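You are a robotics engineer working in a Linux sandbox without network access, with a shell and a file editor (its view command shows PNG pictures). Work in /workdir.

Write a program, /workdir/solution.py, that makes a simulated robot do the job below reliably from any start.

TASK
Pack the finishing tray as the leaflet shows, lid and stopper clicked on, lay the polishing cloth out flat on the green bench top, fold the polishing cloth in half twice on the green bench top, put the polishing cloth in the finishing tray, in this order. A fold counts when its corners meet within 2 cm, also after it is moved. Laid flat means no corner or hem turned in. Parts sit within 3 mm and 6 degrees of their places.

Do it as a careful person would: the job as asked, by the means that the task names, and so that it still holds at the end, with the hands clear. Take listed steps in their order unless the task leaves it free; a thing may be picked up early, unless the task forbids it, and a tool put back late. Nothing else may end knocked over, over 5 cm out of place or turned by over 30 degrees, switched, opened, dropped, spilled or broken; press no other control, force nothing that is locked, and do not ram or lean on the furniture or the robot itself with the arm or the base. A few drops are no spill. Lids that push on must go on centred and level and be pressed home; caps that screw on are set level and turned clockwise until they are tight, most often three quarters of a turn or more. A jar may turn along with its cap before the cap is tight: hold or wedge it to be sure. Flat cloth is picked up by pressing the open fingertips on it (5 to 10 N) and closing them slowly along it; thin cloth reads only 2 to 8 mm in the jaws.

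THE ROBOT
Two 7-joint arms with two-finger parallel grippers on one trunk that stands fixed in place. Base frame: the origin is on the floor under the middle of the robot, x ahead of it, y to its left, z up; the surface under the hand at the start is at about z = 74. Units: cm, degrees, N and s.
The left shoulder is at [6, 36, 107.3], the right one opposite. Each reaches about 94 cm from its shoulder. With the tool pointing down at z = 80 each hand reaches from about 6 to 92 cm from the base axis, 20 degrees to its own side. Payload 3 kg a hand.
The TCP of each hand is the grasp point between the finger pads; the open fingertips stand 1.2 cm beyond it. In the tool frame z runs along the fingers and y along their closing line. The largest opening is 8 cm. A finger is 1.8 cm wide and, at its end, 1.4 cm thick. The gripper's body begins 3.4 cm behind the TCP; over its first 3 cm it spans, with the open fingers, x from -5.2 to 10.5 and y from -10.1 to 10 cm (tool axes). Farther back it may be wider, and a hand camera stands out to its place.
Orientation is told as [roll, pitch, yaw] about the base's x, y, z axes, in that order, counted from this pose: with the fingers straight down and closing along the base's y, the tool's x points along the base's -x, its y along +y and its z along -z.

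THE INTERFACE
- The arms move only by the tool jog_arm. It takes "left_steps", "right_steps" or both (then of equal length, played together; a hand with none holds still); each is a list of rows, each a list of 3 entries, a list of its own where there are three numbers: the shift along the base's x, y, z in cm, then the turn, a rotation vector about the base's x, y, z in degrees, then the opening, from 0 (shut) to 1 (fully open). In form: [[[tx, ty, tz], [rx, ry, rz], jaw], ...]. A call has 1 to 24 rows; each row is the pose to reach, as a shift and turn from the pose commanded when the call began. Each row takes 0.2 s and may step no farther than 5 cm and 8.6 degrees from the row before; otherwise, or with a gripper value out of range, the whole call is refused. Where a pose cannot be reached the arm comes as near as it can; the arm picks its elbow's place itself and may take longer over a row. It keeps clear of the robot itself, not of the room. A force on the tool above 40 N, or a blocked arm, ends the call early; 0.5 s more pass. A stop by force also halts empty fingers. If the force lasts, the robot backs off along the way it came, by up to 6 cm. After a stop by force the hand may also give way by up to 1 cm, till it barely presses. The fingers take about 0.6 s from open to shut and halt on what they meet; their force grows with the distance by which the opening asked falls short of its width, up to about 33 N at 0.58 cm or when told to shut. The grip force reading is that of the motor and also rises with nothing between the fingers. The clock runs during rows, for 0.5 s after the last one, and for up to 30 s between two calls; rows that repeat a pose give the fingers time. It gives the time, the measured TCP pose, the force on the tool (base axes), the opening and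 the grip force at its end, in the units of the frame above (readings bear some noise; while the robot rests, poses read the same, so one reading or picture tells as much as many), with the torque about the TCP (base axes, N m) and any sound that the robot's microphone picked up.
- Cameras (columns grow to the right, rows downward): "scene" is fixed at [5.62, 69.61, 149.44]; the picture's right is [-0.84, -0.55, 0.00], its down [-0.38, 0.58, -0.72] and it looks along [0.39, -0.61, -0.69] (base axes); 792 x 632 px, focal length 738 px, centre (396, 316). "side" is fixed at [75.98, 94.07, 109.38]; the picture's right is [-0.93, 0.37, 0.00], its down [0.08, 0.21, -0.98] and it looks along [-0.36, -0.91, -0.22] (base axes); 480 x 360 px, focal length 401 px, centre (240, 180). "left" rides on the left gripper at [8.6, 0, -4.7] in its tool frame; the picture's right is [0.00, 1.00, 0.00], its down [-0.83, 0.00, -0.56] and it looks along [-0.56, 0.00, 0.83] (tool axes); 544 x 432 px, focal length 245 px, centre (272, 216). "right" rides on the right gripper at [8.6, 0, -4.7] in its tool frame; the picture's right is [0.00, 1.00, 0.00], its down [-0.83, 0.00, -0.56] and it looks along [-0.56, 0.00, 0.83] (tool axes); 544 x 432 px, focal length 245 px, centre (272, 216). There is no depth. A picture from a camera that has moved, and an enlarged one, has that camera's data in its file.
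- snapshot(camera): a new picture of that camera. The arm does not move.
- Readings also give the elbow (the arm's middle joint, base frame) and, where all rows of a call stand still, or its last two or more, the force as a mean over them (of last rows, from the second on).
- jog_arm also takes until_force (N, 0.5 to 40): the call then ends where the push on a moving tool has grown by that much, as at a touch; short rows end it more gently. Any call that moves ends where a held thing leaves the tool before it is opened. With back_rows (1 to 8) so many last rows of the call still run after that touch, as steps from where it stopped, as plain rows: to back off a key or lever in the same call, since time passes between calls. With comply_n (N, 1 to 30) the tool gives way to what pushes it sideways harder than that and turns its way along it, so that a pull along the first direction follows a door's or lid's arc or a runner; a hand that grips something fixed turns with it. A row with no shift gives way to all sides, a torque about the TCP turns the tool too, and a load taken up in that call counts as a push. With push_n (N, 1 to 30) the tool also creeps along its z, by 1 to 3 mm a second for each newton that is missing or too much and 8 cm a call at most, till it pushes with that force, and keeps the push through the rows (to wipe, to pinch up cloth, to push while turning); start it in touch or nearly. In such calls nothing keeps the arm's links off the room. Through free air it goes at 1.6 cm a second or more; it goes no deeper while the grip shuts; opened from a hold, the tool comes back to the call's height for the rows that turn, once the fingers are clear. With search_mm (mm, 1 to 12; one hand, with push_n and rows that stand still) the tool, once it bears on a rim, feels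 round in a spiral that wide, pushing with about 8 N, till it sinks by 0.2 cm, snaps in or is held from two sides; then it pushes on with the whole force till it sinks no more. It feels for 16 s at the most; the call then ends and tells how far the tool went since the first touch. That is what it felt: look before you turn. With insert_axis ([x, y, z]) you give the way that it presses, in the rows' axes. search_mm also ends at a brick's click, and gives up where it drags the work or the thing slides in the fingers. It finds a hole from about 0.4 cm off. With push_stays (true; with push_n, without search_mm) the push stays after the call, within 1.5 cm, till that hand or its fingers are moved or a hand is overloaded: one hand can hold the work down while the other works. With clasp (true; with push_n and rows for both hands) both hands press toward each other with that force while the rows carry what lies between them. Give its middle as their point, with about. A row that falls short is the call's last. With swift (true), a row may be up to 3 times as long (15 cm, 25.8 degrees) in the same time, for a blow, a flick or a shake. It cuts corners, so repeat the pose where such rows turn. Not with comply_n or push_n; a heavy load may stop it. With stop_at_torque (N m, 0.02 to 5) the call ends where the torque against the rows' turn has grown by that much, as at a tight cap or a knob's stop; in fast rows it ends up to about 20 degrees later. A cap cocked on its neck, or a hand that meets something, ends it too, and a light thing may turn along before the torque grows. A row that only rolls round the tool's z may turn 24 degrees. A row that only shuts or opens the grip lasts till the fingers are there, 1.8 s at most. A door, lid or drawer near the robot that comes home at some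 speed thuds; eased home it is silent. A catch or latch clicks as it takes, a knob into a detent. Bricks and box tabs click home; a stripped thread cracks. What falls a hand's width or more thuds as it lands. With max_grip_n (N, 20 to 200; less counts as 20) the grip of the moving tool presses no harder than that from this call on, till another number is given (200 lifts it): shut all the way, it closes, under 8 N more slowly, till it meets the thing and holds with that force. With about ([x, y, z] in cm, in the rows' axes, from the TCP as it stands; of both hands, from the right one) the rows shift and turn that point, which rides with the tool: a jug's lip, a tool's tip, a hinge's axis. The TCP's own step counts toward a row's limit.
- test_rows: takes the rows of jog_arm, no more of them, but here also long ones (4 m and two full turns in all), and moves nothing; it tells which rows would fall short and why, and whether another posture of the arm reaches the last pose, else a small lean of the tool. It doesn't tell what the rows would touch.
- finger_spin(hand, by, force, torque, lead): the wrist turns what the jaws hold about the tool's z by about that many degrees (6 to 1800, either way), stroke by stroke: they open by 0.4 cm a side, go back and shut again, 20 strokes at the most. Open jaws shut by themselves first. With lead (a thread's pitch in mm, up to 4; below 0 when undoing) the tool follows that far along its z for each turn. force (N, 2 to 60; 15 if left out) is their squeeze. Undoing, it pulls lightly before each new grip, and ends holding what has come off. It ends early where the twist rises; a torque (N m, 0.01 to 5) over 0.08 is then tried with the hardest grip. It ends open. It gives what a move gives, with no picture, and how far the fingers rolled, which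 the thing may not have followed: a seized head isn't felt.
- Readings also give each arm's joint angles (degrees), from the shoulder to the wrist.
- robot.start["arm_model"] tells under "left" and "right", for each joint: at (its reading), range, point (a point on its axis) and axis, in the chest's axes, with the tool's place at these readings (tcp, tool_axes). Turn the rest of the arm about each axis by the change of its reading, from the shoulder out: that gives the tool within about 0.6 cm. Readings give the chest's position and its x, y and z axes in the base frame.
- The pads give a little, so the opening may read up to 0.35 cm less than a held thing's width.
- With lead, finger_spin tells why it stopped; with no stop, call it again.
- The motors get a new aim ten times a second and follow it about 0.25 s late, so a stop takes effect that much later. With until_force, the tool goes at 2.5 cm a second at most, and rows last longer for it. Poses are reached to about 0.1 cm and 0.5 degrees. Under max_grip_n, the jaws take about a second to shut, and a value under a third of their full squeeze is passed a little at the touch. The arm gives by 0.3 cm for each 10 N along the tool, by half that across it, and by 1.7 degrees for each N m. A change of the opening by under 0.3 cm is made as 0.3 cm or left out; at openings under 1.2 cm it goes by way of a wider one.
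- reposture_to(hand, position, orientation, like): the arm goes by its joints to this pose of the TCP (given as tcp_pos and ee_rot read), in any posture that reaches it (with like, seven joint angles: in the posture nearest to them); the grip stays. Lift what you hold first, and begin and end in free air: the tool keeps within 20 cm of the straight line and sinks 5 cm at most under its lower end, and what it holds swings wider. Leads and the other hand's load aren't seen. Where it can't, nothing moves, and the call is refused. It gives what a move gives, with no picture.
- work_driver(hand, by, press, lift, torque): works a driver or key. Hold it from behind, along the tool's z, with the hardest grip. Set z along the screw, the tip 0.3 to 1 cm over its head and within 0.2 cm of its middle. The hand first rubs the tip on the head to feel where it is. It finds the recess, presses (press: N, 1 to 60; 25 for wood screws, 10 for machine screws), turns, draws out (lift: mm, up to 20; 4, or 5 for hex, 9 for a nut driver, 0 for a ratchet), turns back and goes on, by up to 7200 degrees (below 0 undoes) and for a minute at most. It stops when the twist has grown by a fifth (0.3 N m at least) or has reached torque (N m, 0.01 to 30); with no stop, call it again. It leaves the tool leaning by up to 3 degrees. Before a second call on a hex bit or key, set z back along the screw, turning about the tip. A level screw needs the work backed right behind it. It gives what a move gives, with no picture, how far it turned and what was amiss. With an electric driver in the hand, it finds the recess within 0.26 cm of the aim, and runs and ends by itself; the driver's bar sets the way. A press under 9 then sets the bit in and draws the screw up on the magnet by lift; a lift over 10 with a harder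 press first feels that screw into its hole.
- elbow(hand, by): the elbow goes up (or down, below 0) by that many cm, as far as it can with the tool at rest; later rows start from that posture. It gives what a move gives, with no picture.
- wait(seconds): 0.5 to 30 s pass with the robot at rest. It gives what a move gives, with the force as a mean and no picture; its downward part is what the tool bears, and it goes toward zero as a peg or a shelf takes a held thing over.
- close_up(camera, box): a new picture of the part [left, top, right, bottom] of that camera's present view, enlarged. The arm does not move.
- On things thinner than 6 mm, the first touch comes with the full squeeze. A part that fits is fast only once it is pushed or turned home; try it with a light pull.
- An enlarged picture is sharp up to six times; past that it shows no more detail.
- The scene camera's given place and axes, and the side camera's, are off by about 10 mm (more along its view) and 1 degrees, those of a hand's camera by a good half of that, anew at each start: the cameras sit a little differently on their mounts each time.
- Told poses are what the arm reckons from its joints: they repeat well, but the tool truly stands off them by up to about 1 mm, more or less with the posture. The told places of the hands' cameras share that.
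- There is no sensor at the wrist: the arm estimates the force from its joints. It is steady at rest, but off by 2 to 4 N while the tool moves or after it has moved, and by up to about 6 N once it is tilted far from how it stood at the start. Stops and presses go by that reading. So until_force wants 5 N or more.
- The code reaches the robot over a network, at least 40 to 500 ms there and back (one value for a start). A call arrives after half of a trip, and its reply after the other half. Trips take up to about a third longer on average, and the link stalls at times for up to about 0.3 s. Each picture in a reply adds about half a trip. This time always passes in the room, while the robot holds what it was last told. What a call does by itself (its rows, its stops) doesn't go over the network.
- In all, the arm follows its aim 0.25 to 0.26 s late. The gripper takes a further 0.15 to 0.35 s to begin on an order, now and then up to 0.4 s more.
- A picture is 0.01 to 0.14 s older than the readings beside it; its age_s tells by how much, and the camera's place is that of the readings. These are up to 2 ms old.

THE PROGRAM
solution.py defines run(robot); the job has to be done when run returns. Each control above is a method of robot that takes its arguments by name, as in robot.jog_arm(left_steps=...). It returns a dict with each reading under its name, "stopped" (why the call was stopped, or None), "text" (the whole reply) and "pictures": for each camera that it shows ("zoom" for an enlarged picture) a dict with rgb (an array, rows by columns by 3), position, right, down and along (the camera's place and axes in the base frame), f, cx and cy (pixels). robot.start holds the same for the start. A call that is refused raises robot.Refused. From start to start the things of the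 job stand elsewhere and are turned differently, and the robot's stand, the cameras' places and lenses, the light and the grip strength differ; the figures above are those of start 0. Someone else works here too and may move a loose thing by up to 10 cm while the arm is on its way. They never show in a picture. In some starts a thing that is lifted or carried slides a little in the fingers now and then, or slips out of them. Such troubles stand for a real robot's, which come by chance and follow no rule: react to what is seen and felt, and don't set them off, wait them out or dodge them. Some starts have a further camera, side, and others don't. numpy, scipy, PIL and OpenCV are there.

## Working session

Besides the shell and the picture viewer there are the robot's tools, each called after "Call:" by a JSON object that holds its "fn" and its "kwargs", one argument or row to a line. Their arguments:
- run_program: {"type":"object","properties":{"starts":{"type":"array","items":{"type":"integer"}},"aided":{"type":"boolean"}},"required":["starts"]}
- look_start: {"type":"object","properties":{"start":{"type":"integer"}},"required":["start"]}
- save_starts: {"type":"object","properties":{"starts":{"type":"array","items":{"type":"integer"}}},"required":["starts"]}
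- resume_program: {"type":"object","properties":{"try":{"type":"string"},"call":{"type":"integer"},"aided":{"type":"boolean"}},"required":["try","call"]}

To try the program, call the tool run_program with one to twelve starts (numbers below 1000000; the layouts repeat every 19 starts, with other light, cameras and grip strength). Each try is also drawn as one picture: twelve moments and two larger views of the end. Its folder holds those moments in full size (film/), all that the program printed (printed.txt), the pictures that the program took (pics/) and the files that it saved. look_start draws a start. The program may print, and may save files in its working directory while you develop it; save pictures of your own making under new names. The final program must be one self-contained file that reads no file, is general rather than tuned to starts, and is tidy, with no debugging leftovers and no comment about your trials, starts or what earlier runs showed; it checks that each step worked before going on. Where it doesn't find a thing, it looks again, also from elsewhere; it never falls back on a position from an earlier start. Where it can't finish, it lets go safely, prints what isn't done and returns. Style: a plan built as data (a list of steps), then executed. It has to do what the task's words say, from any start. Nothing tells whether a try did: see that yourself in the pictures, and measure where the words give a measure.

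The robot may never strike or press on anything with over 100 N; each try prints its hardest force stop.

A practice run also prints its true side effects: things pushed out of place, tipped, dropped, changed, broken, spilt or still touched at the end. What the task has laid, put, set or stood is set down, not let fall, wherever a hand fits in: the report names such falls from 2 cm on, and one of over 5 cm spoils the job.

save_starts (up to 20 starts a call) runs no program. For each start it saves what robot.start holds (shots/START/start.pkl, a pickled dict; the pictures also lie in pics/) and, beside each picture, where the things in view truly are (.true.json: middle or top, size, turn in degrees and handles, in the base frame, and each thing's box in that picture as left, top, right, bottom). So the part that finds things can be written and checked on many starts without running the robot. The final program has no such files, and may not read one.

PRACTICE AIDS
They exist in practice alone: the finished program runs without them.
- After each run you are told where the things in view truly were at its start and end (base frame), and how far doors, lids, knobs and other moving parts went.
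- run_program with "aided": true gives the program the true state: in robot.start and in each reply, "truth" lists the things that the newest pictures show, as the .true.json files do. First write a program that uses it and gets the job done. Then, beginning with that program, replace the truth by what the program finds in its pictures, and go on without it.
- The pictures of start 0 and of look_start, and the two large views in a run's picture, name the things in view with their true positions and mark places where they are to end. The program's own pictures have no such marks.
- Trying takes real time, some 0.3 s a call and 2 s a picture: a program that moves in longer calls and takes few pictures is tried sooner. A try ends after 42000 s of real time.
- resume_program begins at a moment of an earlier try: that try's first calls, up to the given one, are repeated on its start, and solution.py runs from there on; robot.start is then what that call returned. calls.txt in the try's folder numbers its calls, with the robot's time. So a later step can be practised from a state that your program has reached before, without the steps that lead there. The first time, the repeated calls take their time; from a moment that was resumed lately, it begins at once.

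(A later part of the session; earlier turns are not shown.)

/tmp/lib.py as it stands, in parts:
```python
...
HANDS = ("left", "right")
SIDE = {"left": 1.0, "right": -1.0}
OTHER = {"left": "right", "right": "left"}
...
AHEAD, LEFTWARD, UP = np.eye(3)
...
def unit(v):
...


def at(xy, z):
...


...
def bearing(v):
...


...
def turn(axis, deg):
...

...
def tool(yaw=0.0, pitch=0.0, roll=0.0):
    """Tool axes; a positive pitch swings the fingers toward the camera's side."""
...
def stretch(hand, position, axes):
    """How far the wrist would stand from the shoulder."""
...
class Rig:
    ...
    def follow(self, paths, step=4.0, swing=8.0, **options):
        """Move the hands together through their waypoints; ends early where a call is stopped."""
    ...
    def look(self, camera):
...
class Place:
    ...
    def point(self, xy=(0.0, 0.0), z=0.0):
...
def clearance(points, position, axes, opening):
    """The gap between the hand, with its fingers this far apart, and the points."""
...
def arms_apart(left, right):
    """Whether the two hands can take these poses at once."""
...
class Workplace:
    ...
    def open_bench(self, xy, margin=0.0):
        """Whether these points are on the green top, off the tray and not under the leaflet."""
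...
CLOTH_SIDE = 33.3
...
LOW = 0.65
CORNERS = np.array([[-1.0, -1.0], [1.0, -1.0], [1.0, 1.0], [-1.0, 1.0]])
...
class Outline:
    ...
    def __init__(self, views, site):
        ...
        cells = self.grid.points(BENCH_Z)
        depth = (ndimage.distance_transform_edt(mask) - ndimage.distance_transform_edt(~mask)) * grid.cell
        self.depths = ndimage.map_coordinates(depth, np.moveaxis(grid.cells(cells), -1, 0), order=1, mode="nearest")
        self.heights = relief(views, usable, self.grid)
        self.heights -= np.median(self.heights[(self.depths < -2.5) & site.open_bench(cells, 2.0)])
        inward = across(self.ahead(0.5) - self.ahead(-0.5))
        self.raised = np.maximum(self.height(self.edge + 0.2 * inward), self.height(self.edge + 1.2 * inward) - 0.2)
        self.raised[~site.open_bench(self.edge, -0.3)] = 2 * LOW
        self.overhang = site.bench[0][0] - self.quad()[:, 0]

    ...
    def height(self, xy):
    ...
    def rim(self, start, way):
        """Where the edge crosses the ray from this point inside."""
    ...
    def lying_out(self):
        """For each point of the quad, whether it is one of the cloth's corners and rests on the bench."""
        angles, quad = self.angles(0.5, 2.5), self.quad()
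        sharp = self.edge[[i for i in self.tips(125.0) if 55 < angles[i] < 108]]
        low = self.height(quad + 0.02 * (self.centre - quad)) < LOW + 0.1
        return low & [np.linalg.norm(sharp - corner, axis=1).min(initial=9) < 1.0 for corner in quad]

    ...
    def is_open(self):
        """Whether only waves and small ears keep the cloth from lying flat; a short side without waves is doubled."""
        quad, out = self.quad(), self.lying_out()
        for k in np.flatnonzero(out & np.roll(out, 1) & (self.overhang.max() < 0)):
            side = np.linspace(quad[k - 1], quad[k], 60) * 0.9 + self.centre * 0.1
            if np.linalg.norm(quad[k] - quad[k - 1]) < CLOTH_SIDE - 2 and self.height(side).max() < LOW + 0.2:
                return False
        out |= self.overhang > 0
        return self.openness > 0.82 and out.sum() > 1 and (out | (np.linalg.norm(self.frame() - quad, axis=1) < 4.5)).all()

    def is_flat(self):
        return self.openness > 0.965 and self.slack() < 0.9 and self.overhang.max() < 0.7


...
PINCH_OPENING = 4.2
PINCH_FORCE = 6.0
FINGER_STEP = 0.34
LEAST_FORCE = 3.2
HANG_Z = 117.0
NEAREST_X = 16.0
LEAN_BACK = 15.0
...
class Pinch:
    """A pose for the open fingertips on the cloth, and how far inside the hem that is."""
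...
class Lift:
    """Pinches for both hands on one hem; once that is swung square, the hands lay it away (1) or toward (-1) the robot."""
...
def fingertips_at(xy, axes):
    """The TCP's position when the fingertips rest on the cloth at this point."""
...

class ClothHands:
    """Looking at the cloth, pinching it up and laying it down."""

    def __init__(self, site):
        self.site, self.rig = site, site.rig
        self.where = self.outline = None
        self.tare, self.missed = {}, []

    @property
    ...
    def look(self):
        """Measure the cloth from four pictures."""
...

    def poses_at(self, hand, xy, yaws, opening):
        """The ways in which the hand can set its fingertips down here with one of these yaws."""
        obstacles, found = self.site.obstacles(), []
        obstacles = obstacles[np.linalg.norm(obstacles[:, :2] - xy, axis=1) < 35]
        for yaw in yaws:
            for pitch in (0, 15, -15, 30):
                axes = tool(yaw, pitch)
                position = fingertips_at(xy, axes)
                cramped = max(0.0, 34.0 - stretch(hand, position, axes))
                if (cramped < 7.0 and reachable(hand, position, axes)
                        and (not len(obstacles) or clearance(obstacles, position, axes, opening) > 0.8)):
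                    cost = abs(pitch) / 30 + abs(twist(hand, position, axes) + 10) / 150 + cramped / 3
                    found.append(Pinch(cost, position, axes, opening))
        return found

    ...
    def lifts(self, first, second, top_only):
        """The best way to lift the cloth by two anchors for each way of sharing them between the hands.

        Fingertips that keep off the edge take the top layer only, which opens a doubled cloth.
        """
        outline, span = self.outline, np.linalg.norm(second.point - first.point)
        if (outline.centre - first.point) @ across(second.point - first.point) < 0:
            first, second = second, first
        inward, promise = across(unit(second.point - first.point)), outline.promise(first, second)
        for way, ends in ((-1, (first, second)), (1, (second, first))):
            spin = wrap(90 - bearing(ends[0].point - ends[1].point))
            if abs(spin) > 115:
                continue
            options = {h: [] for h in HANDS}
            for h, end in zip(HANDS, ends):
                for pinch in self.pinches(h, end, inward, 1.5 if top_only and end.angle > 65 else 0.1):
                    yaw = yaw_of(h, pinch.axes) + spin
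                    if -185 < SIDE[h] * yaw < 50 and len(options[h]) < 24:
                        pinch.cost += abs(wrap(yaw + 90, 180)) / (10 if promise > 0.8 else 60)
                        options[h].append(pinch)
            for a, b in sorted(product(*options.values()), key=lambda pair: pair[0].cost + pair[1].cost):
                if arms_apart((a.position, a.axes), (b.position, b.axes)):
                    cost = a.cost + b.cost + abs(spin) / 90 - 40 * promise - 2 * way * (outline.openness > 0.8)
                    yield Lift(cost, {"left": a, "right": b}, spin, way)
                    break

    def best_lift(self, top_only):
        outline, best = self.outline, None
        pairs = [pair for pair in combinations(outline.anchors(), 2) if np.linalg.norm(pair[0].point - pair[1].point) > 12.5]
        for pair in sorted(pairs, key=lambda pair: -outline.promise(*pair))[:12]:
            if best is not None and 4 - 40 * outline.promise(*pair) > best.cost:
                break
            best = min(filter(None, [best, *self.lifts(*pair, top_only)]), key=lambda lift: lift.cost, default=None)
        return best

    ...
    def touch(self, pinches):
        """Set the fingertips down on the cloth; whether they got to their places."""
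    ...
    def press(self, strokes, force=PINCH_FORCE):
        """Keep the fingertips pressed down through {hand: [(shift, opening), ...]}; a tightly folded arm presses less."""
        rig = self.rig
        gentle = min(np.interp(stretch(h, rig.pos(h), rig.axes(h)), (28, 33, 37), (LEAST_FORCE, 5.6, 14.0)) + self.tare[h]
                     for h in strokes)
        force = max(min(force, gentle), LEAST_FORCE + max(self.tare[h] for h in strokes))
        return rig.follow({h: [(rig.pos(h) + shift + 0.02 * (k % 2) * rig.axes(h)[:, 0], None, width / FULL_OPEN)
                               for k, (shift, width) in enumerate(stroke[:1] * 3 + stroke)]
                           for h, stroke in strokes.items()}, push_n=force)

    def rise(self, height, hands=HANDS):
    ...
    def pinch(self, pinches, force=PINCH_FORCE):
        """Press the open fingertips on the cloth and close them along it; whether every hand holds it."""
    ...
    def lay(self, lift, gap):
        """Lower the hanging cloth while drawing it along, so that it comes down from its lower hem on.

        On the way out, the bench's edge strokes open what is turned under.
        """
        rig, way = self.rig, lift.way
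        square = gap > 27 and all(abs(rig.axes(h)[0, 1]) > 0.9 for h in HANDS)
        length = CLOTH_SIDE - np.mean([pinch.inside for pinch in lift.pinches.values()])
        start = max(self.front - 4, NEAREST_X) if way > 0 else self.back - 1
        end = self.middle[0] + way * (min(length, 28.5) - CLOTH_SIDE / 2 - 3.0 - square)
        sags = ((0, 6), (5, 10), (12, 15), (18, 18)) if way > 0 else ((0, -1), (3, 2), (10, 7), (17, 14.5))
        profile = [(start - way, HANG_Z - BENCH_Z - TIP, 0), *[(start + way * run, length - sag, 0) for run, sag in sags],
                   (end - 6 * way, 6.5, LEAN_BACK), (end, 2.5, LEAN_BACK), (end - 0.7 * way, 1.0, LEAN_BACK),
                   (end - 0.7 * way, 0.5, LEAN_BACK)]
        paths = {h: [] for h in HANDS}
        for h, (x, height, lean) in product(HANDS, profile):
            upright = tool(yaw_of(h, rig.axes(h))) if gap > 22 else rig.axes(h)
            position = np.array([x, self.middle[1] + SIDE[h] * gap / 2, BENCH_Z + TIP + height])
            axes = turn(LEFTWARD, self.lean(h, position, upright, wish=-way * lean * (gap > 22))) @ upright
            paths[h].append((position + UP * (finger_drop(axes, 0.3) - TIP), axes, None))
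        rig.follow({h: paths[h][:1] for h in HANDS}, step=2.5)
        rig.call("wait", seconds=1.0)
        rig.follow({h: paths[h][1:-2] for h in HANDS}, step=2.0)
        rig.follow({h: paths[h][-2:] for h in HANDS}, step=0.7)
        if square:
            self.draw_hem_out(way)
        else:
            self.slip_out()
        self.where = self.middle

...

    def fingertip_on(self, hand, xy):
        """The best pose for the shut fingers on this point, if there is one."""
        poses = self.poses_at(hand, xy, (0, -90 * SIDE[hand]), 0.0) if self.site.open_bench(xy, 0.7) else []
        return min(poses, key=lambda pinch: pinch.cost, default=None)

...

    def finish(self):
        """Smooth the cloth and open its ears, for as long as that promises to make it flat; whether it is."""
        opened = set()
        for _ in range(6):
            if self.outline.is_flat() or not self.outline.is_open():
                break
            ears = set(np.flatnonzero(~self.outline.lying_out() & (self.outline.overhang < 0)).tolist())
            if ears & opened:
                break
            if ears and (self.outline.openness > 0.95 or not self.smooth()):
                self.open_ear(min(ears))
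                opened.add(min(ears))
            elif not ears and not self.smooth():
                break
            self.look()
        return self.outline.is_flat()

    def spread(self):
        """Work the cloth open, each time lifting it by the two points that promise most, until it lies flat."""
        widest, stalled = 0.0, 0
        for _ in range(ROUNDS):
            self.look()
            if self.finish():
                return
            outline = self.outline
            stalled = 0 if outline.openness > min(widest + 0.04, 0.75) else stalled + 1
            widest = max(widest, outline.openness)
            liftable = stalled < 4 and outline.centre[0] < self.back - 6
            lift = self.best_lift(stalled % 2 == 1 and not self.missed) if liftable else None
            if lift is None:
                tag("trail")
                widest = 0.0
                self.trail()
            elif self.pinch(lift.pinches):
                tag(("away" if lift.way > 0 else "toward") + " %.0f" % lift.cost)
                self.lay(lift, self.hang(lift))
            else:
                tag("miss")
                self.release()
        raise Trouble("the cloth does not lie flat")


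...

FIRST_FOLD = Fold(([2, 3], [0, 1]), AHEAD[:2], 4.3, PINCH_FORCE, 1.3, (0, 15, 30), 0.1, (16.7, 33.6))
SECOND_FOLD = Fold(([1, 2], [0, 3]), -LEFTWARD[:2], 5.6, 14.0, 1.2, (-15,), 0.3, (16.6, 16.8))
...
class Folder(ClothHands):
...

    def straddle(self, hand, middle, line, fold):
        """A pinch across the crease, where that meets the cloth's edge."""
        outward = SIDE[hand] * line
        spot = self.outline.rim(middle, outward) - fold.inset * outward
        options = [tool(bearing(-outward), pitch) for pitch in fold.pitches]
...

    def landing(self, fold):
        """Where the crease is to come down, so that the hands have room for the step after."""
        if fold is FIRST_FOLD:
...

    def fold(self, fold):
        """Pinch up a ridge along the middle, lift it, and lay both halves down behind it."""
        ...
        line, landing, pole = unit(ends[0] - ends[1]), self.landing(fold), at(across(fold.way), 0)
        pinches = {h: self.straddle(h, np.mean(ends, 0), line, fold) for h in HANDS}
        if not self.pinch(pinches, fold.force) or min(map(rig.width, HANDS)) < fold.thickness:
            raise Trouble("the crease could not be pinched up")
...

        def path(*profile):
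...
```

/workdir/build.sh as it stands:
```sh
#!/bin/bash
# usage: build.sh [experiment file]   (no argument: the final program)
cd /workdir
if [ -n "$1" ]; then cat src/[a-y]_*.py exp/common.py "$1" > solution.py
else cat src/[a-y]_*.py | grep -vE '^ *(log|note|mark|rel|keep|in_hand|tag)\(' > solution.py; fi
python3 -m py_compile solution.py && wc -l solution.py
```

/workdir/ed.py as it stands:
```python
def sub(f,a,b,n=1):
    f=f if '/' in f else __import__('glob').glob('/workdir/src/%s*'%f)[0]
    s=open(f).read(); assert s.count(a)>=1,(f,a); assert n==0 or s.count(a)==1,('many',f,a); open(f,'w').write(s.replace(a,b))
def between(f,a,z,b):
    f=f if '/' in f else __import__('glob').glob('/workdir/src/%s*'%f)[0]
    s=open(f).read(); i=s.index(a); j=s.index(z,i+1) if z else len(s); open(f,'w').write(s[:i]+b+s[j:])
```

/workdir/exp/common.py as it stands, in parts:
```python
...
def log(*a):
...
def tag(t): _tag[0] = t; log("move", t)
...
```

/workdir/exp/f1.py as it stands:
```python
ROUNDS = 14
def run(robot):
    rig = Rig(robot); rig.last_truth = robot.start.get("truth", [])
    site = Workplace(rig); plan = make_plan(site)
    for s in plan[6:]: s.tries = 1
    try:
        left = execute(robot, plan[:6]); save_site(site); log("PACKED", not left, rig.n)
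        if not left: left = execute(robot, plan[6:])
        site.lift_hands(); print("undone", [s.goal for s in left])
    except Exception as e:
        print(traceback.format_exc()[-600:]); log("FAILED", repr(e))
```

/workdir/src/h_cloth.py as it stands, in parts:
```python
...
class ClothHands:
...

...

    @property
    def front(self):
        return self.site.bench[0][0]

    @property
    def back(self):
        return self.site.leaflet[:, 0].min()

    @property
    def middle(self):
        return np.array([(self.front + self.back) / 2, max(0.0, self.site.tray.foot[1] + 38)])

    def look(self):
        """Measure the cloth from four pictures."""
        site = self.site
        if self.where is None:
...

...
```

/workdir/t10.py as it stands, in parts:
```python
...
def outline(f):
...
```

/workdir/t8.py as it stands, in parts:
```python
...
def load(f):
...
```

```bash
cd /workdir && for r in 042 043 044 045 046 047 048; do d=$(ls -d runs/${r}_* | head -1); echo "== $d"; grep -v "^#" $d/log.txt | cut -c1-170 | head -24; cat $d/printed.txt | cut -c1-170 | head -20; done; ls -lt exp | head -40
```

```text
== runs/042_start7
start [28.6, 18.71, 75.55] [-0.2, 15.0, -86.3] w 4.2 F [0.4, 1.1, 0.1] [0.53, 1.1, 1.17] J [54.8, 14.8, -17.1, 164.8, -31.2, 13.1, -17.4]  
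push8 [28.61, 18.65, 75.59] [-0.1, 14.8, -86.3] w 4.2 F [2.2, -0.3, 0.5] [-0.79, 2.03, 7.43] J [54.7, 14.7, -17.1, 164.8, -31.2, 12.9, -17.4] stopped in row 3 ( ed its li
push5 [28.62, 18.58, 75.62] [-0.2, 14.8, -86.4] w 4.2 F [-1.7, -0.5, 1.2] [0.51, 1.22, 5.19] J [54.3, 14.6, -16.6, 164.7, -31.3, 13.1, -17.3] stopped in row 8 ( ed its li
pos0.2 [28.6, 18.54, 75.55] [-0.2, 14.8, -86.4] w 4.2 F [-0.6, -0.4, 1.0] [-0.71, -0.31, 1.65] J [53.9, 14.8, -16.3, 164.6, -31.6, 13.1, -17.0]  
elbow [28.57, 18.55, 78.54] [-0.2, 14.8, -86.4] w 4.2 F [-1.1, -0.4, -1.9] None J [129.6, 32.9, -66.4, 163.5, 56.5, 29.5, -79.0]  
push8 e [28.54, 18.92, 75.94] [-0.1, 14.8, -86.4] w 4.2 F [-0.4, 0.2, 1.0] [0.17, 0.45, -0.1] J [119.3, 34.7, -54.7, 161.4, 63.2, 25.7, -83.6]  
push8 p0 [29.39, 18.08, 75.45] [-0.1, 0.1, -86.0] w 4.2 F [-1.4, 2.2, -0.5] [-1.66, 0.68, 8.63] J [104.5, 28.2, -45.1, 159.8, 91.1, 19.7, -114.3] stopped in row 4 ( ed it
bare p15 [30.63, 25.98, 75.5] [0.0, 14.8, -86.0] w 4.2 F [-3.7, 0.6, 21.7] [-1.52, -0.35, 8.59] J [103.4, 32.9, -48.7, 164.2, 69.4, 18.1, -99.7]  
bare2 p15 [23.96, 1.97, 75.43] [0.0, 14.8, -86.0] w 4.2 F [-1.5, 0.1, 9.1] [-1.63, 0.49, 8.24] J [128.5, 41.2, -53.1, 143.3, 52.7, 38.9, -56.9]  
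bare2 p0 [24.01, 1.95, 75.24] [0.0, 0.0, -85.8] w 4.2 F [-3.4, 1.8, 8.8] [-3.16, 1.69, 7.86] J [120.8, 33.7, -43.9, 147.8, 74.9, 23.5, -77.2]  
== runs/043_start7
(28.6, 18.7) 0.37:0/0 0.26:0/0 0.25:0/0 0.17:2/2 0.13:4/14 0.27:13/3 STOP 53 
(29.5, 19.5) 0.27:2/2 0.27:2/2 0.18:1/1 0.15:3/2 0.17:8/-0 STOP 50 
(31, 20) 0.37:1/1 0.24:1/1 0.17:1/2 0.22:4/1 STOP 61 
ht_tcp_pos: [37.89, -58.03, 116.02]
right_ee_rot: [0.2, 0.0, 0.2]
right_wrist_force: [-0.5, 1.7, 1.1]
right_mean force: [-0.53, 1.13, 1.17]
right_torque: [-0.26, -0.22, 0.16]
right_grip_width: 8.0
right_grasp_force: 0.0
right_joint angles: [10.7, -39.6, -35.5, 134.9, -22.0, 80.0, -14.2]
right_elbow: [-7.81, -43.5, 135.91]
left joints allow a turn about the tool's z of: [260.0, -190.0]
chest position: [-0.01, -0.01, 107.3]
chest axes: [[1.0, 0.0, 0.0001], [0.0, 1.0, -0.0001], [-0.0001, 0.0001, 1.0]]
stops so far: 8, the hardest at 67 N
stopped in row 5 (left hand): the force on the tool passed its limit at 61 N (the readings are from after the stop); the commanded pose is now the measured one
== runs/044_start7
left (38.5, 3.5) [ 56.  27.  -8. 142.  15.  12.  34.] 0.38:-0/-0 0.30:0/0 0.26:2/2 0.26:3/2 0.25:5/5 0.23:7/6 0.23:7/7 0.21:10/9 0.21:9/10 0.21:13/11
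Traceback (most recent call last):
  File "solution.py", line 1919, in run
    site.travel(h, at(xy, 78), axes, 0.52, height=85); rig.move(h, at(xy, 74.4 + tip_height(axes)), axes, step=0.5)
    ~~~~~~~~~~~^^^^^^^^^^^^^^^^^^^^^^^^^^^^^^^^^^^^^^
  File "solution.py", line 800, in travel
    self.recover(hand, position, axes)
    ~~~~~~~~~~~~^^^^^^^^^^^^^^^^^^^^^^
  File "solution.py", line 812, in recover
    rig.move(hand, position, axes)
    ~~~~~~~~^^^^^^^^^^^^^^^^^^^^^^
  File "solution.py", line 244, in move
    return self.follow({hand: [(position, axes, jaw)]}, **options)
           ~~~~~~~~~~~^^^^^^^^^^^^^^^^^^^^^^^^^^^^^^^^^^^^^^^^^^^^
  File "solution.py", line 238, in follow
    reply = self.call("jog_arm", **steps, **options)
== runs/045_start7
left (29.5, 19.5) [ 53.  17. -11. 157. -33.  32. -12.] 0.33:2/2 0.23:2/2 0.23:2/2 0.14:2/2 0.13:6/5 0.12:12/18
right (29.5, 19.5) [ 74.  40.  -7. 112.  10.  28. -30.] 0.30:-0/-0 0.19:0/0 0.13:1/1 0.12:2/2 0.12:2/2 0.11:5/4 0.13:7/7 0.13:7/7 0.13:9/9 0.12:11/11 0.12:11/11 0.11:13/1
right (31, 20) [ 79.  42. -13. 110.  18.  30.   4.] 0.32:-0/0 0.21:0/0 0.21:0/0 0.15:1/1 0.12:2/2 0.12:5/5 0.12:5/5 0.11:7/7 0.11:9/9 0.11:9/9 0.11:11/11 0.11:13/13
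right (27, 18.5) [ 90.  40. -19. 116.  27.  28.  51.] 0.24:-0/0 0.24:-0/0 0.15:-0/0 0.13:2/2 0.13:2/2 0.12:4/4 0.12:7/7 0.12:7/6 0.12:8/8 0.14:10/10 0.14:10/10 0.13:12/12
== runs/046_start7
no -34.5085229876684 0 23.254778456304056
no -214.5085229876684 25 21.00892940032205
no -34.5085229876684 -20 20.780361390278138
no -214.5085229876684 35 22.461397823291637
yaw -125 pitch 35 stretch 26 f 4 zero -0.3 [ 55.  17. -10. 159. -71.  33.  -9.] 0.14:5/2 0.13:4/3 0.13:4/5 0.13:4/5
yaw -125 pitch 35 stretch 26 f 7 zero 0.2 [ 55.  17. -10. 159. -72.  33.  -9.] 0.14:7/4 0.13:7/4 0.13:9/1 0.13:8/9
yaw 55 pitch 35 stretch 26 f 4 zero -0.5 [ 39.  17. -13. 158.  77.  40.   7.] 0.15:4/1 0.14:4/10 0.15:5/4 0.15:6/5
yaw 55 pitch 35 stretch 26 f 7 zero -1.4 [ 39.  17. -13. 158.  76.  40.   7.] 0.21:8/1 STOP 75 N
== runs/047_start7
yaw -35 pitch 35 stretch 35 f 7 zero 0.3 [ 50.  21. -14. 149.   8.  45.  -6.] 0.12:7/7 0.12:9/10 0.12:8/6 0.12:9/11
yaw -35 pitch 35 stretch 35 f 10 zero -0.2 [ 50.  21. -14. 150.   8.  45.  -6.] 0.14:11/10 0.14:12/11 0.14:11/11 0.14:11/11
yaw -35 pitch 25 stretch 31 f 7 zero 0.0 [ 49.  17. -12. 156.   9.  32.  -6.] 0.12:8/6 0.13:7/4 0.12:8/10 0.13:10/11 STOP 56 N
yaw -35 pitch 25 stretch 31 f 10 zero -0.3 [ 49.  17. -12. 156.   9.  32.  -6.] 0.15:12/0 0.13:10/1 0.15:21/-0 STOP 65 N
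yaw 10 pitch 35 stretch 33 f 7 zero 1.1 [ 44.  20. -15. 152.  39.  44.   2.] 0.11:8/9 0.12:8/6 0.11:8/8 0.11:8/8
yaw -80 pitch 35 stretch 33 f 7 zero 0.2 [ 56.  20. -12. 153. -25.  40. -12.] 0.11:9/15 0.12:9/10 0.12:10/10 0.12:9/10
yaw -35 pitch 15 stretch 28 f 3 zero 1.2 [ 48.  15. -10. 163.  10.  18.  -7.] 0.16:3/4 0.17:2/0 0.18:3/1 0.18:4/2
yaw -35 pitch 15 stretch 28 f 5 zero 0.7 [ 47.  15. -10. 163.  11.  18.  -8.] 0.18:6/-0 STOP 62 N
yaw -35 pitch 15 stretch 28 f 7 zero -0.5 [ 47.  15.  -9. 163.  11.  18.  -8.] 0.18:6/0 STOP 56 N
no -34.5085229876684 6 24.85993525965591
== runs/048_start0
CLOTH #7 look1 flat A1097 sides [32.7 32.5 32.9 32.1] 29.4,-16.7,0.2 29.0,15.9,0.1 62.4,16.5,0.1 62.8,-17.1,0.1 | pairs 32.6 33.4 top 0.6 open 0.99
CLOTH #87 look2  A1000 sides [33.  30.5 30.1 30.9] 30.4,-15.6,0.1 30.9,15.9,0.1 61.5,16.7,0.1 63.9,-14.8,0.1 | pairs 30.6 31.5 top 1.6 open 0.89
CLOTH #103 look3  A1067 sides [32.5 31.8 31.9 31.9] 29.6,-14.1,0.1 30.1,18.3,0.1 62.8,18.0,0.1 62.8,-14.6,0.1 | pairs 32.4 32.6 top 0.8 open 0.97
CLOTH #143 look4  A1069 sides [32.  30.9 31.8 31.9] 30.6,-13.2,0.4 30.3,19.0,0.1 62.9,19.0,0.1 63.2,-12.6,0.1 | pairs 31.6 32.2 top 1.0 open 0.96
[[ 29.86 -16.51]
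 [ 62.55 -16.72]
 [ 62.18  15.81]
 [ 29.25  15.58]]
in open 4.2 F 3.0 rows 14 zero -0.6 stretch 47: z 0.04 w 0.00 top 1.7 
in open 4.2 F 2.0 rows 14 zero 1.3 stretch 41: z 0.04 w 0.00 top 2.5 
in open 3.2 F 3.0 rows 10 zero 0.5 stretch 36: z 0.08 w 0.00 top 1.2 
in open 2.4 F 3.0 rows 8 zero 0.9 stretch 52: z 0.05 w 0.00 top 1.1 
in open 1.8 F 3.0 rows 6 zero 0.5 stretch 47: z 0.04 w 0.00 top 1.1 
in open 2.4 F 6.0 rows 8 zero 0.2 stretch 42: z 0.04 w 0.00 top 1.3 
in open 3.2 F 3.0 rows 4 zero 0.3 stretch 58: z 0.03 w 0.00 top 1.0 
in open 3.2 F 3.0 rows 1 zero -0.6 stretch 53: z 0.04 w 0.12 top 1.3 
in open 4.2 F 1.0 rows 14 zero 0.3 stretch 48: z 0.04 w 0.00 top 1.7 
hem 0.8 open 3.2 F 3.0 rows 14 zero 0.1 stretch 35: z 0.04 w 0.00 top 1.2 
hem 1.4 open 4.2 F 3.0 rows 14 zero 0.2 stretch 42: z 0.03 w 0.00 top 1.2 
corner 1.6 open 3.2 F 3.0 rows 14 zero -0.1 stretch 66: z 0.05 w 0.00 top 0.7 
corner 2.2 open 4.2 F 3.0 rows 14 zero 0.3 stretch 51: z 0.04 w 0.00 top 1.0 
corner 2.6 open 3.2 F 3.0 rows 14 zero 1.0 stretch 47: z 0.02 w 0.00 top 1.1 
total 112
-rw-r--r-- 1 agent agent 3461 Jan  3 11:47 e4.py
-rw-r--r-- 1 agent agent 3873 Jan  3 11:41 e2.py
-rw-r--r-- 1 agent agent  278 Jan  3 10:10 e3.py
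-rw-r--r-- 1 agent agent  495 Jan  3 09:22 f1.py
-rw-r--r-- 1 agent agent 4171 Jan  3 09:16 e1.py
-rw-r--r-- 1 agent agent  380 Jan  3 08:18 c1.py
-rw-r--r-- 1 agent agent 7602 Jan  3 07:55 common.py
-rw-r--r-- 1 agent agent 2397 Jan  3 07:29 s3.py
-rw-r--r-- 1 agent agent 2267 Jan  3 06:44 s2.py
-rw-r--r-- 1 agent agent 1202 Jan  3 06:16 s1.py
-rw-r--r-- 1 agent agent 2025 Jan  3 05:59 g3.py
-rw-r--r-- 1 agent agent 1424 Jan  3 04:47 g2.py
-rw-r--r-- 1 agent agent  759 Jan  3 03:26 g1.py
-rw-r--r-- 1 agent agent  306 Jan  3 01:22 c14.py
-rw-r--r-- 1 agent agent  371 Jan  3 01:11 c12.py
-rw-r--r-- 1 agent agent 1072 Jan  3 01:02 c13.py
-rw-r--r-- 1 agent agent 1411 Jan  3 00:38 c11.py
-rw-r--r-- 1 agent agent 1808 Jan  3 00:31 c10.py
-rw-r--r-- 1 agent agent  805 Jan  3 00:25 c8.py
-rw-r--r-- 1 agent agent  373 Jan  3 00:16 c9.py
-rw-r--r-- 1 agent agent 1248 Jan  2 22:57 c7.py
-rw-r--r-- 1 agent agent 1211 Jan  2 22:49 c6.py
-rw-r--r-- 1 agent agent  103 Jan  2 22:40 c5.py
-rw-r--r-- 1 agent agent  324 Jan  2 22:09 c4.py
-rw-r--r-- 1 agent agent  667 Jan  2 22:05 c3.py
-rw-r--r-- 1 agent agent  702 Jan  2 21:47 c2.py
```

```bash
cd /workdir && grep -n -A12 "^poses" runs/094_start7/log.txt | cut -c1-220 | sed -n '1,13p;15,16p;43,50p'
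```

```text
4:poses [('left', array([48.4, 13.5, 75.3]), 0, array([ 0.,  0., -1.])), ('right', array([47. , -9.1, 75.5]), 29, array([ 0.23,  0.13, -0.97]))]
5-#8  t=552 (3s) l [48.43, 13.44, 85.01] [0, 0, 0] w0.00 F[-0.8, 1.1, 0.6] e5 r [46.79, -9.14, 85.02] [0, -15, 29] w3.57 F[-0.6, -0.4, 0.2] e4  
6-#9  t=554 (1s) l [48.36, 13.47, 76.79] [0, 0, 0] w0.00 F[-0.5, -0.1, 0.4] e7 r [47.04, -9.12, 77.01] [0, -15, 29] w3.57 F[-1.9, -1.4, -0.7] e2  
7-#10  t=556 (2s) l [48.35, 13.45, 75.35] [0, 0, 0] w0.00 F[0.2, 1.7, 2.4] e7  
8-#11  t=557 (4s) r [47.0, -9.06, 75.58] [0, -15, 29] w3.57 F[-1.5, -1.7, 0.1] e1  
9-#12  t=559 (4s) l [48.35, 13.44, 75.34] [0, 0, 0] w0.00 F[-1.2, 1.5, 6.2] e7  
10-#13  t=562 (7s) r [51.15, -13.4, 75.56] [0, -15, 29] w3.57 F[-0.9, 0.5, -1.2] e3  
11-#14  t=566 (12s) r [51.32, -13.28, 75.49] [0, -15, 29] w3.57 F[-0.2, -1.5, 5.8] e4  
12-#15  t=568 (3s) l [48.3, 13.47, 81.22] [0, 0, 0] w0.00 F[-1.1, -1.2, -1.1] e7 r [51.31, -13.34, 81.25] [0, -15, 29] w3.57 F[-1.7, -1.4, -0.4] e6  
13-move ear 1
14-#16  t=571 (1s) l [48.47, 13.51, 101.88] [0, 0, 0] w0.00 F[-0.7, 1.2, -1.2] e-4 r [51.37, -13.33, 101.96] [0, -15, 30] w3.57 F[-1.1, -1.0, -0.5] e-6  
15-#17  t=573 (1s) l [43.22, 19.51, 111.62] [0, 21, 0] w8.00 F[-1.3, 0.4, -1.4] e-5 r [43.27, -16.54, 111.48] [0, 21, 0] w8.00 F[-0.2, 1.1, 1.7] e-7  
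16-#20  t=575 (1s) l [30.8, 19.39, 112.63] [0, -2, 0] w8.00 F[0.1, 1.7, 0.5] e-17 r [30.78, -16.55, 112.63] [0, -2, 0] w8.00 F[-1.8, -0.9, -0.2] e-22  
18:poses [('left', array([51.8, 15.1, 75.3]), -176, array([ 0.,  0., -1.])), ('right', array([24.6, 14.4, 75.3]), 4, array([ 0.,  0., -1.]))]
19-#23  t=582 (4s) l [42.11, 20.51, 105.2] [0, -1, -112] w4.20 F[-1.1, 2.4, -2.0] e-2 r [24.9, -0.64, 105.29] [0, -1, 2] w4.20 F[-2.1, -0.6, -0.4] e-25  
69:poses [('left', array([18.4, 15.2, 75.6]), -90, array([-0.  ,  0.5 , -0.87])), ('right', array([ 19. , -14.2,  75.6]), 90, array([-0.  , -0.5 , -0.87]))]
70-#73  t=704 (11s) l [17.35, 17.19, 90.44] [0, 30, -90] w0.00 F[0.5, 2.2, -0.3] e7 r [17.96, -16.21, 90.35] [0, 30, 90] w0.00 F[-0.3, -2.3, 0.7] e-7  
71-#74 elbow t=705 (2s) r [17.97, -16.2, 90.36] [0, 30, 90] w0.00 F[-0.5, -2.3, 0.7] e-7  
72-#75  t=706 (2s) l [17.42, 17.21, 89.87] [0, 30, -90] w0.00 F[-1.1, 1.4, 1.1] e7 r [18.09, -16.14, 89.77] [0, 30, 90] w0.00 F[-0.6, -1.2, 1.2] e-7  
73-#76  t=707 (3s) l [17.41, 17.19, 95.85] [0, 30, -90] w0.00 F[-0.7, 1.3, 0.2] e8 r [17.96, -16.11, 95.8] [0, 30, 90] w0.00 F[-1.4, -0.8, 1.1] e-9  
74-move smooth
75-#77  t=708 (3s) l [17.45, 17.21, 102.03] [0, 30, -90] w0.00 F[-0.3, 0.1, -0.5] e10 r [17.96, -16.13, 102.02] [0, 30, 90] w0.00 F[-0.8, -0.9, -0.1] e-10  
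76-#78  t=712 (8s) l [38.43, 19.73, 111.62] [0, 21, 0] w7.98 F[0.4, -0.1, -1.1] e11 r [38.6, -16.13, 111.5] [0, 21, 0] w7.96 F[-1.0, -0.1, -0.3] e-3  
```

```bash
cd /workdir && cat > /tmp/e.py <<'EOF'
from ed import *
sub('g_','self.overhang = site.bench[0][0] - self.quad()[:, 0]','self.overhang = site.bench[0][0] + 0.3 - self.quad()[:, 0]')
sub('g_','self.overhang.max() < 0.7','self.overhang.max() < 1.0')
sub('g_','''        low = self.height(quad + 0.02 * (self.centre - quad)) < LOW + 0.1
''','''        low = (self.height(quad + 0.02 * (self.centre - quad)) < LOW + 0.1) & (self.overhang < 0)
''')
sub('g_','np.flatnonzero(out & np.roll(out, 1) & (self.overhang.max() < 0))','np.flatnonzero(out & np.roll(out, 1))')
sub('h_','(28, 33, 37), (LEAST_FORCE, 5.6, 14.0)','(31.5, 34, 38), (LEAST_FORCE, 6.0, 14.0)')
sub('h_','''cramped = max(0.0, 34.0 - stretch(hand, position, axes))
                if (cramped < 7.0''','''cramped = max(0.0, ROOMY - stretch(hand, position, axes))
                if (cramped < 6.0''')
sub('h_','+ cramped / 3','+ cramped / 2')
sub('h_','LEAST_FORCE = 3.2\n','LEAST_FORCE = 3.2\nROOMY = 35.0\n')
sub('h_','''        square = gap > 27 and all(abs(rig.axes(h)[0, 1]) > 0.9 for h in HANDS)
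''','''        square = gap > 27 and all(abs(rig.axes(h)[0, 1]) > 0.9 for h in HANDS) and (way > 0 or self.front > 26)
''')
between('h_','    def fingertip_on(','    def finish(','''    def fingertips_on(self, hand, xy):
        """The poses in which the shut fingers can press on this point."""
        return self.poses_at(hand, xy, (0, -90 * SIDE[hand], 180), 0.0) if self.site.open_bench(xy, 0.7) else []

    def smooth(self):
        """Press a fingertip on each corner of the slackest hem and draw them out; whether there was one to do."""
        quad, frame, out = self.outline.quad(), self.outline.frame(), self.outline.lying_out()
        room = max((self.back - self.front - CLOTH_SIDE) / 2 - 1.3, 0)
        centre = np.clip(frame.mean(0), self.middle - [room, 20], self.middle + [room, 20])
        spin = turn(UP, np.clip(bearing(frame[1] - frame[0]), -2, 2))[:2, :2]
        shifts = (centre + (CLOTH_SIDE / 2 + 0.3) * CORNERS @ spin.T - quad) * out[:, None]
        needs = (shifts * CORNERS).max(1)
        spots = np.where(out[:, None], quad - 1.5 * CORNERS, frame - 6.0 * CORNERS)
        for pair in sorted(([2, 1], [3, 0], [2, 3], [0, 1]), key=lambda pair: (sum(pair) != 3) - needs[pair].max()):
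            pinches = best_pair(*(self.fingertips_on(h, spots[k]) for h, k in zip(HANDS, pair)))
            if needs[pair].max() > 0.8 and pinches:
                outward = CORNERS[pair].mean(0)
                strokes = shifts[pair] - np.outer(np.minimum(shifts[pair] @ outward, 0), outward)
                log("smooth", pair, strokes.round(1).tolist())
                if self.touch(pinches):
                    self.press({h: [(share * at(stroke, 0), 0.0) for share in np.linspace(0, 1, 12)]
                                for h, stroke in zip(HANDS, strokes)}, LEAST_FORCE)
                self.rise(6)
                tag("smooth")
                return True
        return False

    def open_ear(self, k):
        """Brush this turned-in corner out and bend its crease the other way, while the other hand holds the cloth."""
        rig, frame, options = self.rig, self.outline.frame(), []
        outward = unit(frame[k] - frame.mean(0))
        for hand, held in product(HANDS, ((k + 1) % 4, k - 1)):
            yaws = bearing(outward) + np.add.outer((90, -90), (0, 15, -15, 30, -30)).ravel()
            poses = {hand: self.poses_at(hand, frame[k] - 2.8 * outward, yaws, EAR_OPENING, 0.2),
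                     OTHER[hand]: self.fingertips_on(OTHER[hand], frame[held] - 5 * CORNERS[held])}
            for pose in poses[hand]:
                pose.cost += 3 * abs(pose.axes[2, 0]) + abs(pose.axes[:2, 0] @ outward)
                pose.position -= at(6 * outward, 0)
            options += [(hand, pinches) for pinches in [best_pair(poses["left"], poses["right"])] if pinches]
        if not options:
            return
        hand, pinches = min(options, key=lambda option: sum(pinch.cost for pinch in option[1].values()))
        if self.touch(pinches):
            start = pinches[hand].position + UP * 0.15
            rig.follow({OTHER[hand]: [(None, None, None)] * 4}, push_n=LEAST_FORCE + 0.5, push_stays=True)
            rig.follow({hand: [(start, None, None), (start + at(6 * outward, 0), None, None)]}, step=0.6)
            self.press({hand: [(0.0, EAR_OPENING - less) for less in np.r_[np.linspace(0, 2, 6), np.linspace(2, 0, 6), 0, 0]]})
        self.rise(6)
        tag("ear %d" % k)

''')
between('h_','        opened = set()','    def spread(','''        opened = []
        for _ in range(7):
            if self.outline.is_flat() or not self.outline.is_open():
                break
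            ears = np.flatnonzero(~self.outline.lying_out() & (self.outline.overhang < 0))
            if (len(ears) and self.outline.openness > 0.95) or not self.smooth():
                if not len(ears) or opened.count(ears[0]) > 1:
                    break
                self.open_ear(ears[0])
                opened.append(ears[0])
            self.look()
        return self.outline.is_flat()

''')
sub('h_','def poses_at(self, hand, xy, yaws, opening):','def poses_at(self, hand, xy, yaws, opening, margin=0.8):')
sub('h_','clearance(obstacles, position, axes, opening) > 0.8)):','clearance(obstacles, position, axes, opening) > margin)):')
sub('h_','PINCH_FORCE = 6.0\n','EAR_OPENING = 3.6\nPINCH_FORCE = 6.0\n')
sub('h_','''class ClothHands:''','''def best_pair(left, right):
    """The cheapest two of these pinches that the hands can make at once, as {hand: pinch}; empty if there are none."""
    for a, b in sorted(product(left, right), key=lambda pair: pair[0].cost + pair[1].cost):
        if arms_apart((a.position, a.axes), (b.position, b.axes)):
            return {"left": a, "right": b}
    return {}


class ClothHands:''')
between('h_','            for a, b in sorted(product(*options.values())','    def best_lift','''            pinches = best_pair(*options.values())
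            if pinches:
                cost = sum(pinch.cost for pinch in pinches.values()) + abs(spin) / 90 - 40 * promise
                yield Lift(cost - 2 * way * (outline.openness > 0.8), pinches, spin, way)

''')
between('i_','    def straddle(','    def landing(','''    def straddles(self, hand, middle, line, fold):
        """Pinches across the crease, where that meets the cloth's edge."""
        outward = SIDE[hand] * line
        spot = self.outline.rim(middle, outward) - fold.inset * outward
        for pitch in fold.pitches:
            axes = tool(bearing(-outward), pitch)
            position = fingertips_at(spot, axes)
            yield Pinch(abs(pitch) / 30 + max(0.0, ROOMY - stretch(hand, position, axes)) ** 2, position, axes, fold.opening)

''')
sub('i_','''        pinches = {h: self.straddle(h, np.mean(ends, 0), line, fold) for h in HANDS}
        if not self.pinch(''','''        pinches = best_pair(*(self.straddles(h, np.mean(ends, 0), line, fold) for h in HANDS))
        if not pinches or not self.pinch(''')
sub('i_','(0, 15, 30), 0.1,','(-10, 0, 10, 20, 30, 40), 0.1,')
EOF
PYTHONPATH=. python3 /tmp/e.py && cat > t15.py <<'EOF'
from dev import *
for x in (34,35,38,42,46):
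  for yc in (0,4,8):
    opts=[]
    for h in HANDS:
        L=[]
        for p in (-10,0,10,15,20,25,30,40):
            a=tool(-90*SIDE[h],p); P=fingertips_at(np.array([x,yc+SIDE[h]*15.3]),a); L.append(Pinch(abs(p)/30+max(0,35-stretch(h,P,a))**2,P,a,inside=p))
        opts.append(L)
    b=best_pair(*opts); print(x,yc,[(p.inside,round(stretch(h,p.position,p.axes),1)) for h,p in b.items()])
# second fold
for x,y in ((28,6),(35,2),(45,-6),(50,-8)):
    P=[(fingertips_at(np.array([x+14.3*(h=='left'),y]),tool(180*(h=='left'),-15)),tool(180*(h=='left'),-15)) for h in HANDS]
    print(x,y,arms_apart(*P),[round(stretch(h,*p)) for h,p in zip(HANDS,P)])
EOF
python3 t15.py
```

```text
34 0 [(10, np.float64(30.3)), (25, np.float64(34.2))]
34 4 [(30, np.float64(32.9)), (0, np.float64(30.7))]
34 8 [(40, np.float64(33.1)), (-10, np.float64(31.3))]
35 0 [(15, np.float64(32.2)), (15, np.float64(32.2))]
35 4 [(30, np.float64(33.6)), (0, np.float64(31.4))]
35 8 [(40, np.float64(33.8)), (-10, np.float64(32.0))]
38 0 [(15, np.float64(34.4)), (15, np.float64(34.4))]
38 4 [(30, np.float64(35.7)), (0, np.float64(33.6))]
38 8 [(40, np.float64(35.9)), (-10, np.float64(34.1))]
42 0 [(0, np.float64(34.6)), (0, np.float64(34.6))]
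42 4 [(15, np.float64(35.3)), (0, np.float64(36.6))]
42 8 [(25, np.float64(35.3)), (0, np.float64(38.9))]
46 0 [(0, np.float64(38.0)), (0, np.float64(38.0))]
46 4 [(0, np.float64(36.3)), (0, np.float64(39.8))]
46 8 [(0, np.float64(35.0)), (0, np.float64(42.0))]
28 6 True [44, 38]
35 2 True [52, 38]
45 -6 True [65, 39]
50 -8 True [70, 41]
```

```bash
cd /workdir && python3 - <<'EOF'
import pickle,glob,re
import numpy as np
seen={}
for f in sorted(glob.glob('runs/*/site.pkl')):
    s=int(re.search(r'start(\d+)',f).group(1))%19; seen[s]=pickle.load(open(f,'rb'))
for s,S in sorted(seen.items()):
    L=S['leaflet']; y=max(0,S['tray'][0][1]+38); b=min(np.interp(y-18,L[:,1],L[:,0]),L[1,0])
    print(s,'front %.1f back %.1f local %.1f room %.1f leafy %.0f tray y %.0f'%(S['bench'][0][0],L[:,0].min(),b,b-S['bench'][0][0],L[1,1],S['tray'][0][1]))
EOF
grep -h "^pinch" runs/*/log.txt | grep -oE "stretch 3[0-3] tare [-0-9.]+ z [-0-9.]+ w [0-9.]+"
```

```text
0 front 27.2 back 64.4 local 64.5 room 37.3 leafy 4 tray y -43
1 front 22.2 back 59.3 local 60.0 room 37.7 leafy 8 tray y -43
2 front 32.5 back 72.2 local 72.2 room 39.7 leafy 21 tray y -28
3 front 32.5 back 69.2 local 69.7 room 37.2 leafy 8 tray y -38
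4 front 32.2 back 70.3 local 70.3 room 38.1 leafy 0 tray y -48
5 front 32.2 back 69.1 local 69.1 room 36.8 leafy 5 tray y -39
6 front 22.2 back 59.2 local 59.2 room 36.9 leafy 9 tray y -40
7 front 17.0 back 55.5 local 56.6 room 39.6 leafy 3 tray y -43
8 front 27.2 back 64.1 local 65.3 room 38.0 leafy 2 tray y -50
9 front 22.3 back 59.0 local 59.0 room 36.7 leafy 12 tray y -30
10 front 22.2 back 62.1 local 62.8 room 40.5 leafy 8 tray y -38
13 front 32.2 back 70.8 local 71.8 room 39.5 leafy 1 tray y -48
14 front 37.5 back 77.0 local 78.1 room 40.6 leafy -6 tray y -43
16 front 27.2 back 64.7 local 66.0 room 38.8 leafy 2 tray y -45
stretch 30 tare 0.3 z 0.28 w 0.16
stretch 33 tare 0.4 z 0.17 w 0.24
stretch 33 tare 0.0 z 0.06 w 0.23
stretch 30 tare -0.9 z 0.10 w 0.19
stretch 32 tare 0.4 z 0.08 w 0.21
stretch 33 tare 1.5 z 0.22 w 0.68
stretch 33 tare 1.5 z 0.12 w 0.00
stretch 32 tare 0.1 z 0.05 w 0.19
stretch 33 tare -0.7 z 0.08 w 1.40
stretch 33 tare -0.1 z 0.02 w 0.20
stretch 33 tare -0.2 z 0.03 w 0.20
stretch 33 tare 0.1 z 0.05 w 0.20
stretch 33 tare -0.6 z 0.09 w 0.16
stretch 31 tare 0.5 z 0.05 w 0.00
stretch 31 tare 0.7 z 0.03 w 0.21
```

```bash
cd /workdir && cat > /tmp/e.py <<'EOF'
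from ed import *
between('h_','    @property\n    def back(','    def look(','''    @property
    def lane(self):
        return max(0.0, self.site.tray.foot[1] + 38)

    @property
    def back(self):
        leaflet = self.site.leaflet
        return np.interp([self.lane - 18, self.lane + 18], leaflet[:, 1], leaflet[:, 0]).min()

    @property
    def middle(self):
        """Where the cloth is laid out: between the bench's edge and the leaflet, and not too near the shoulders."""
        return np.array([max((self.front + self.back) / 2, min(38.5, self.back - 18)), self.lane])

''')
sub('h_','''        room = max((self.back - self.front - CLOTH_SIDE) / 2 - 1.3, 0)
        centre = np.clip(frame.mean(0), self.middle - [room, 20], self.middle + [room, 20])
''','''        centre = np.clip(frame.mean(0), self.middle - [0.5, 20], self.middle + [0.5, 20])
''')
sub('i_','(-10, 0, 10, 20, 30, 40), 0.1,','(-10, 0, 8, 15, 23, 30, 40), 0.1,')
EOF
PYTHONPATH=. python3 /tmp/e.py && sed -i 's/s.tries = 1/s.tries = 2/' exp/f1.py && sed -i 's/^ROUNDS = 14/ROUNDS = 8/' exp/f1.py && ./build.sh exp/f1.py
```

```text
2325 solution.py
```

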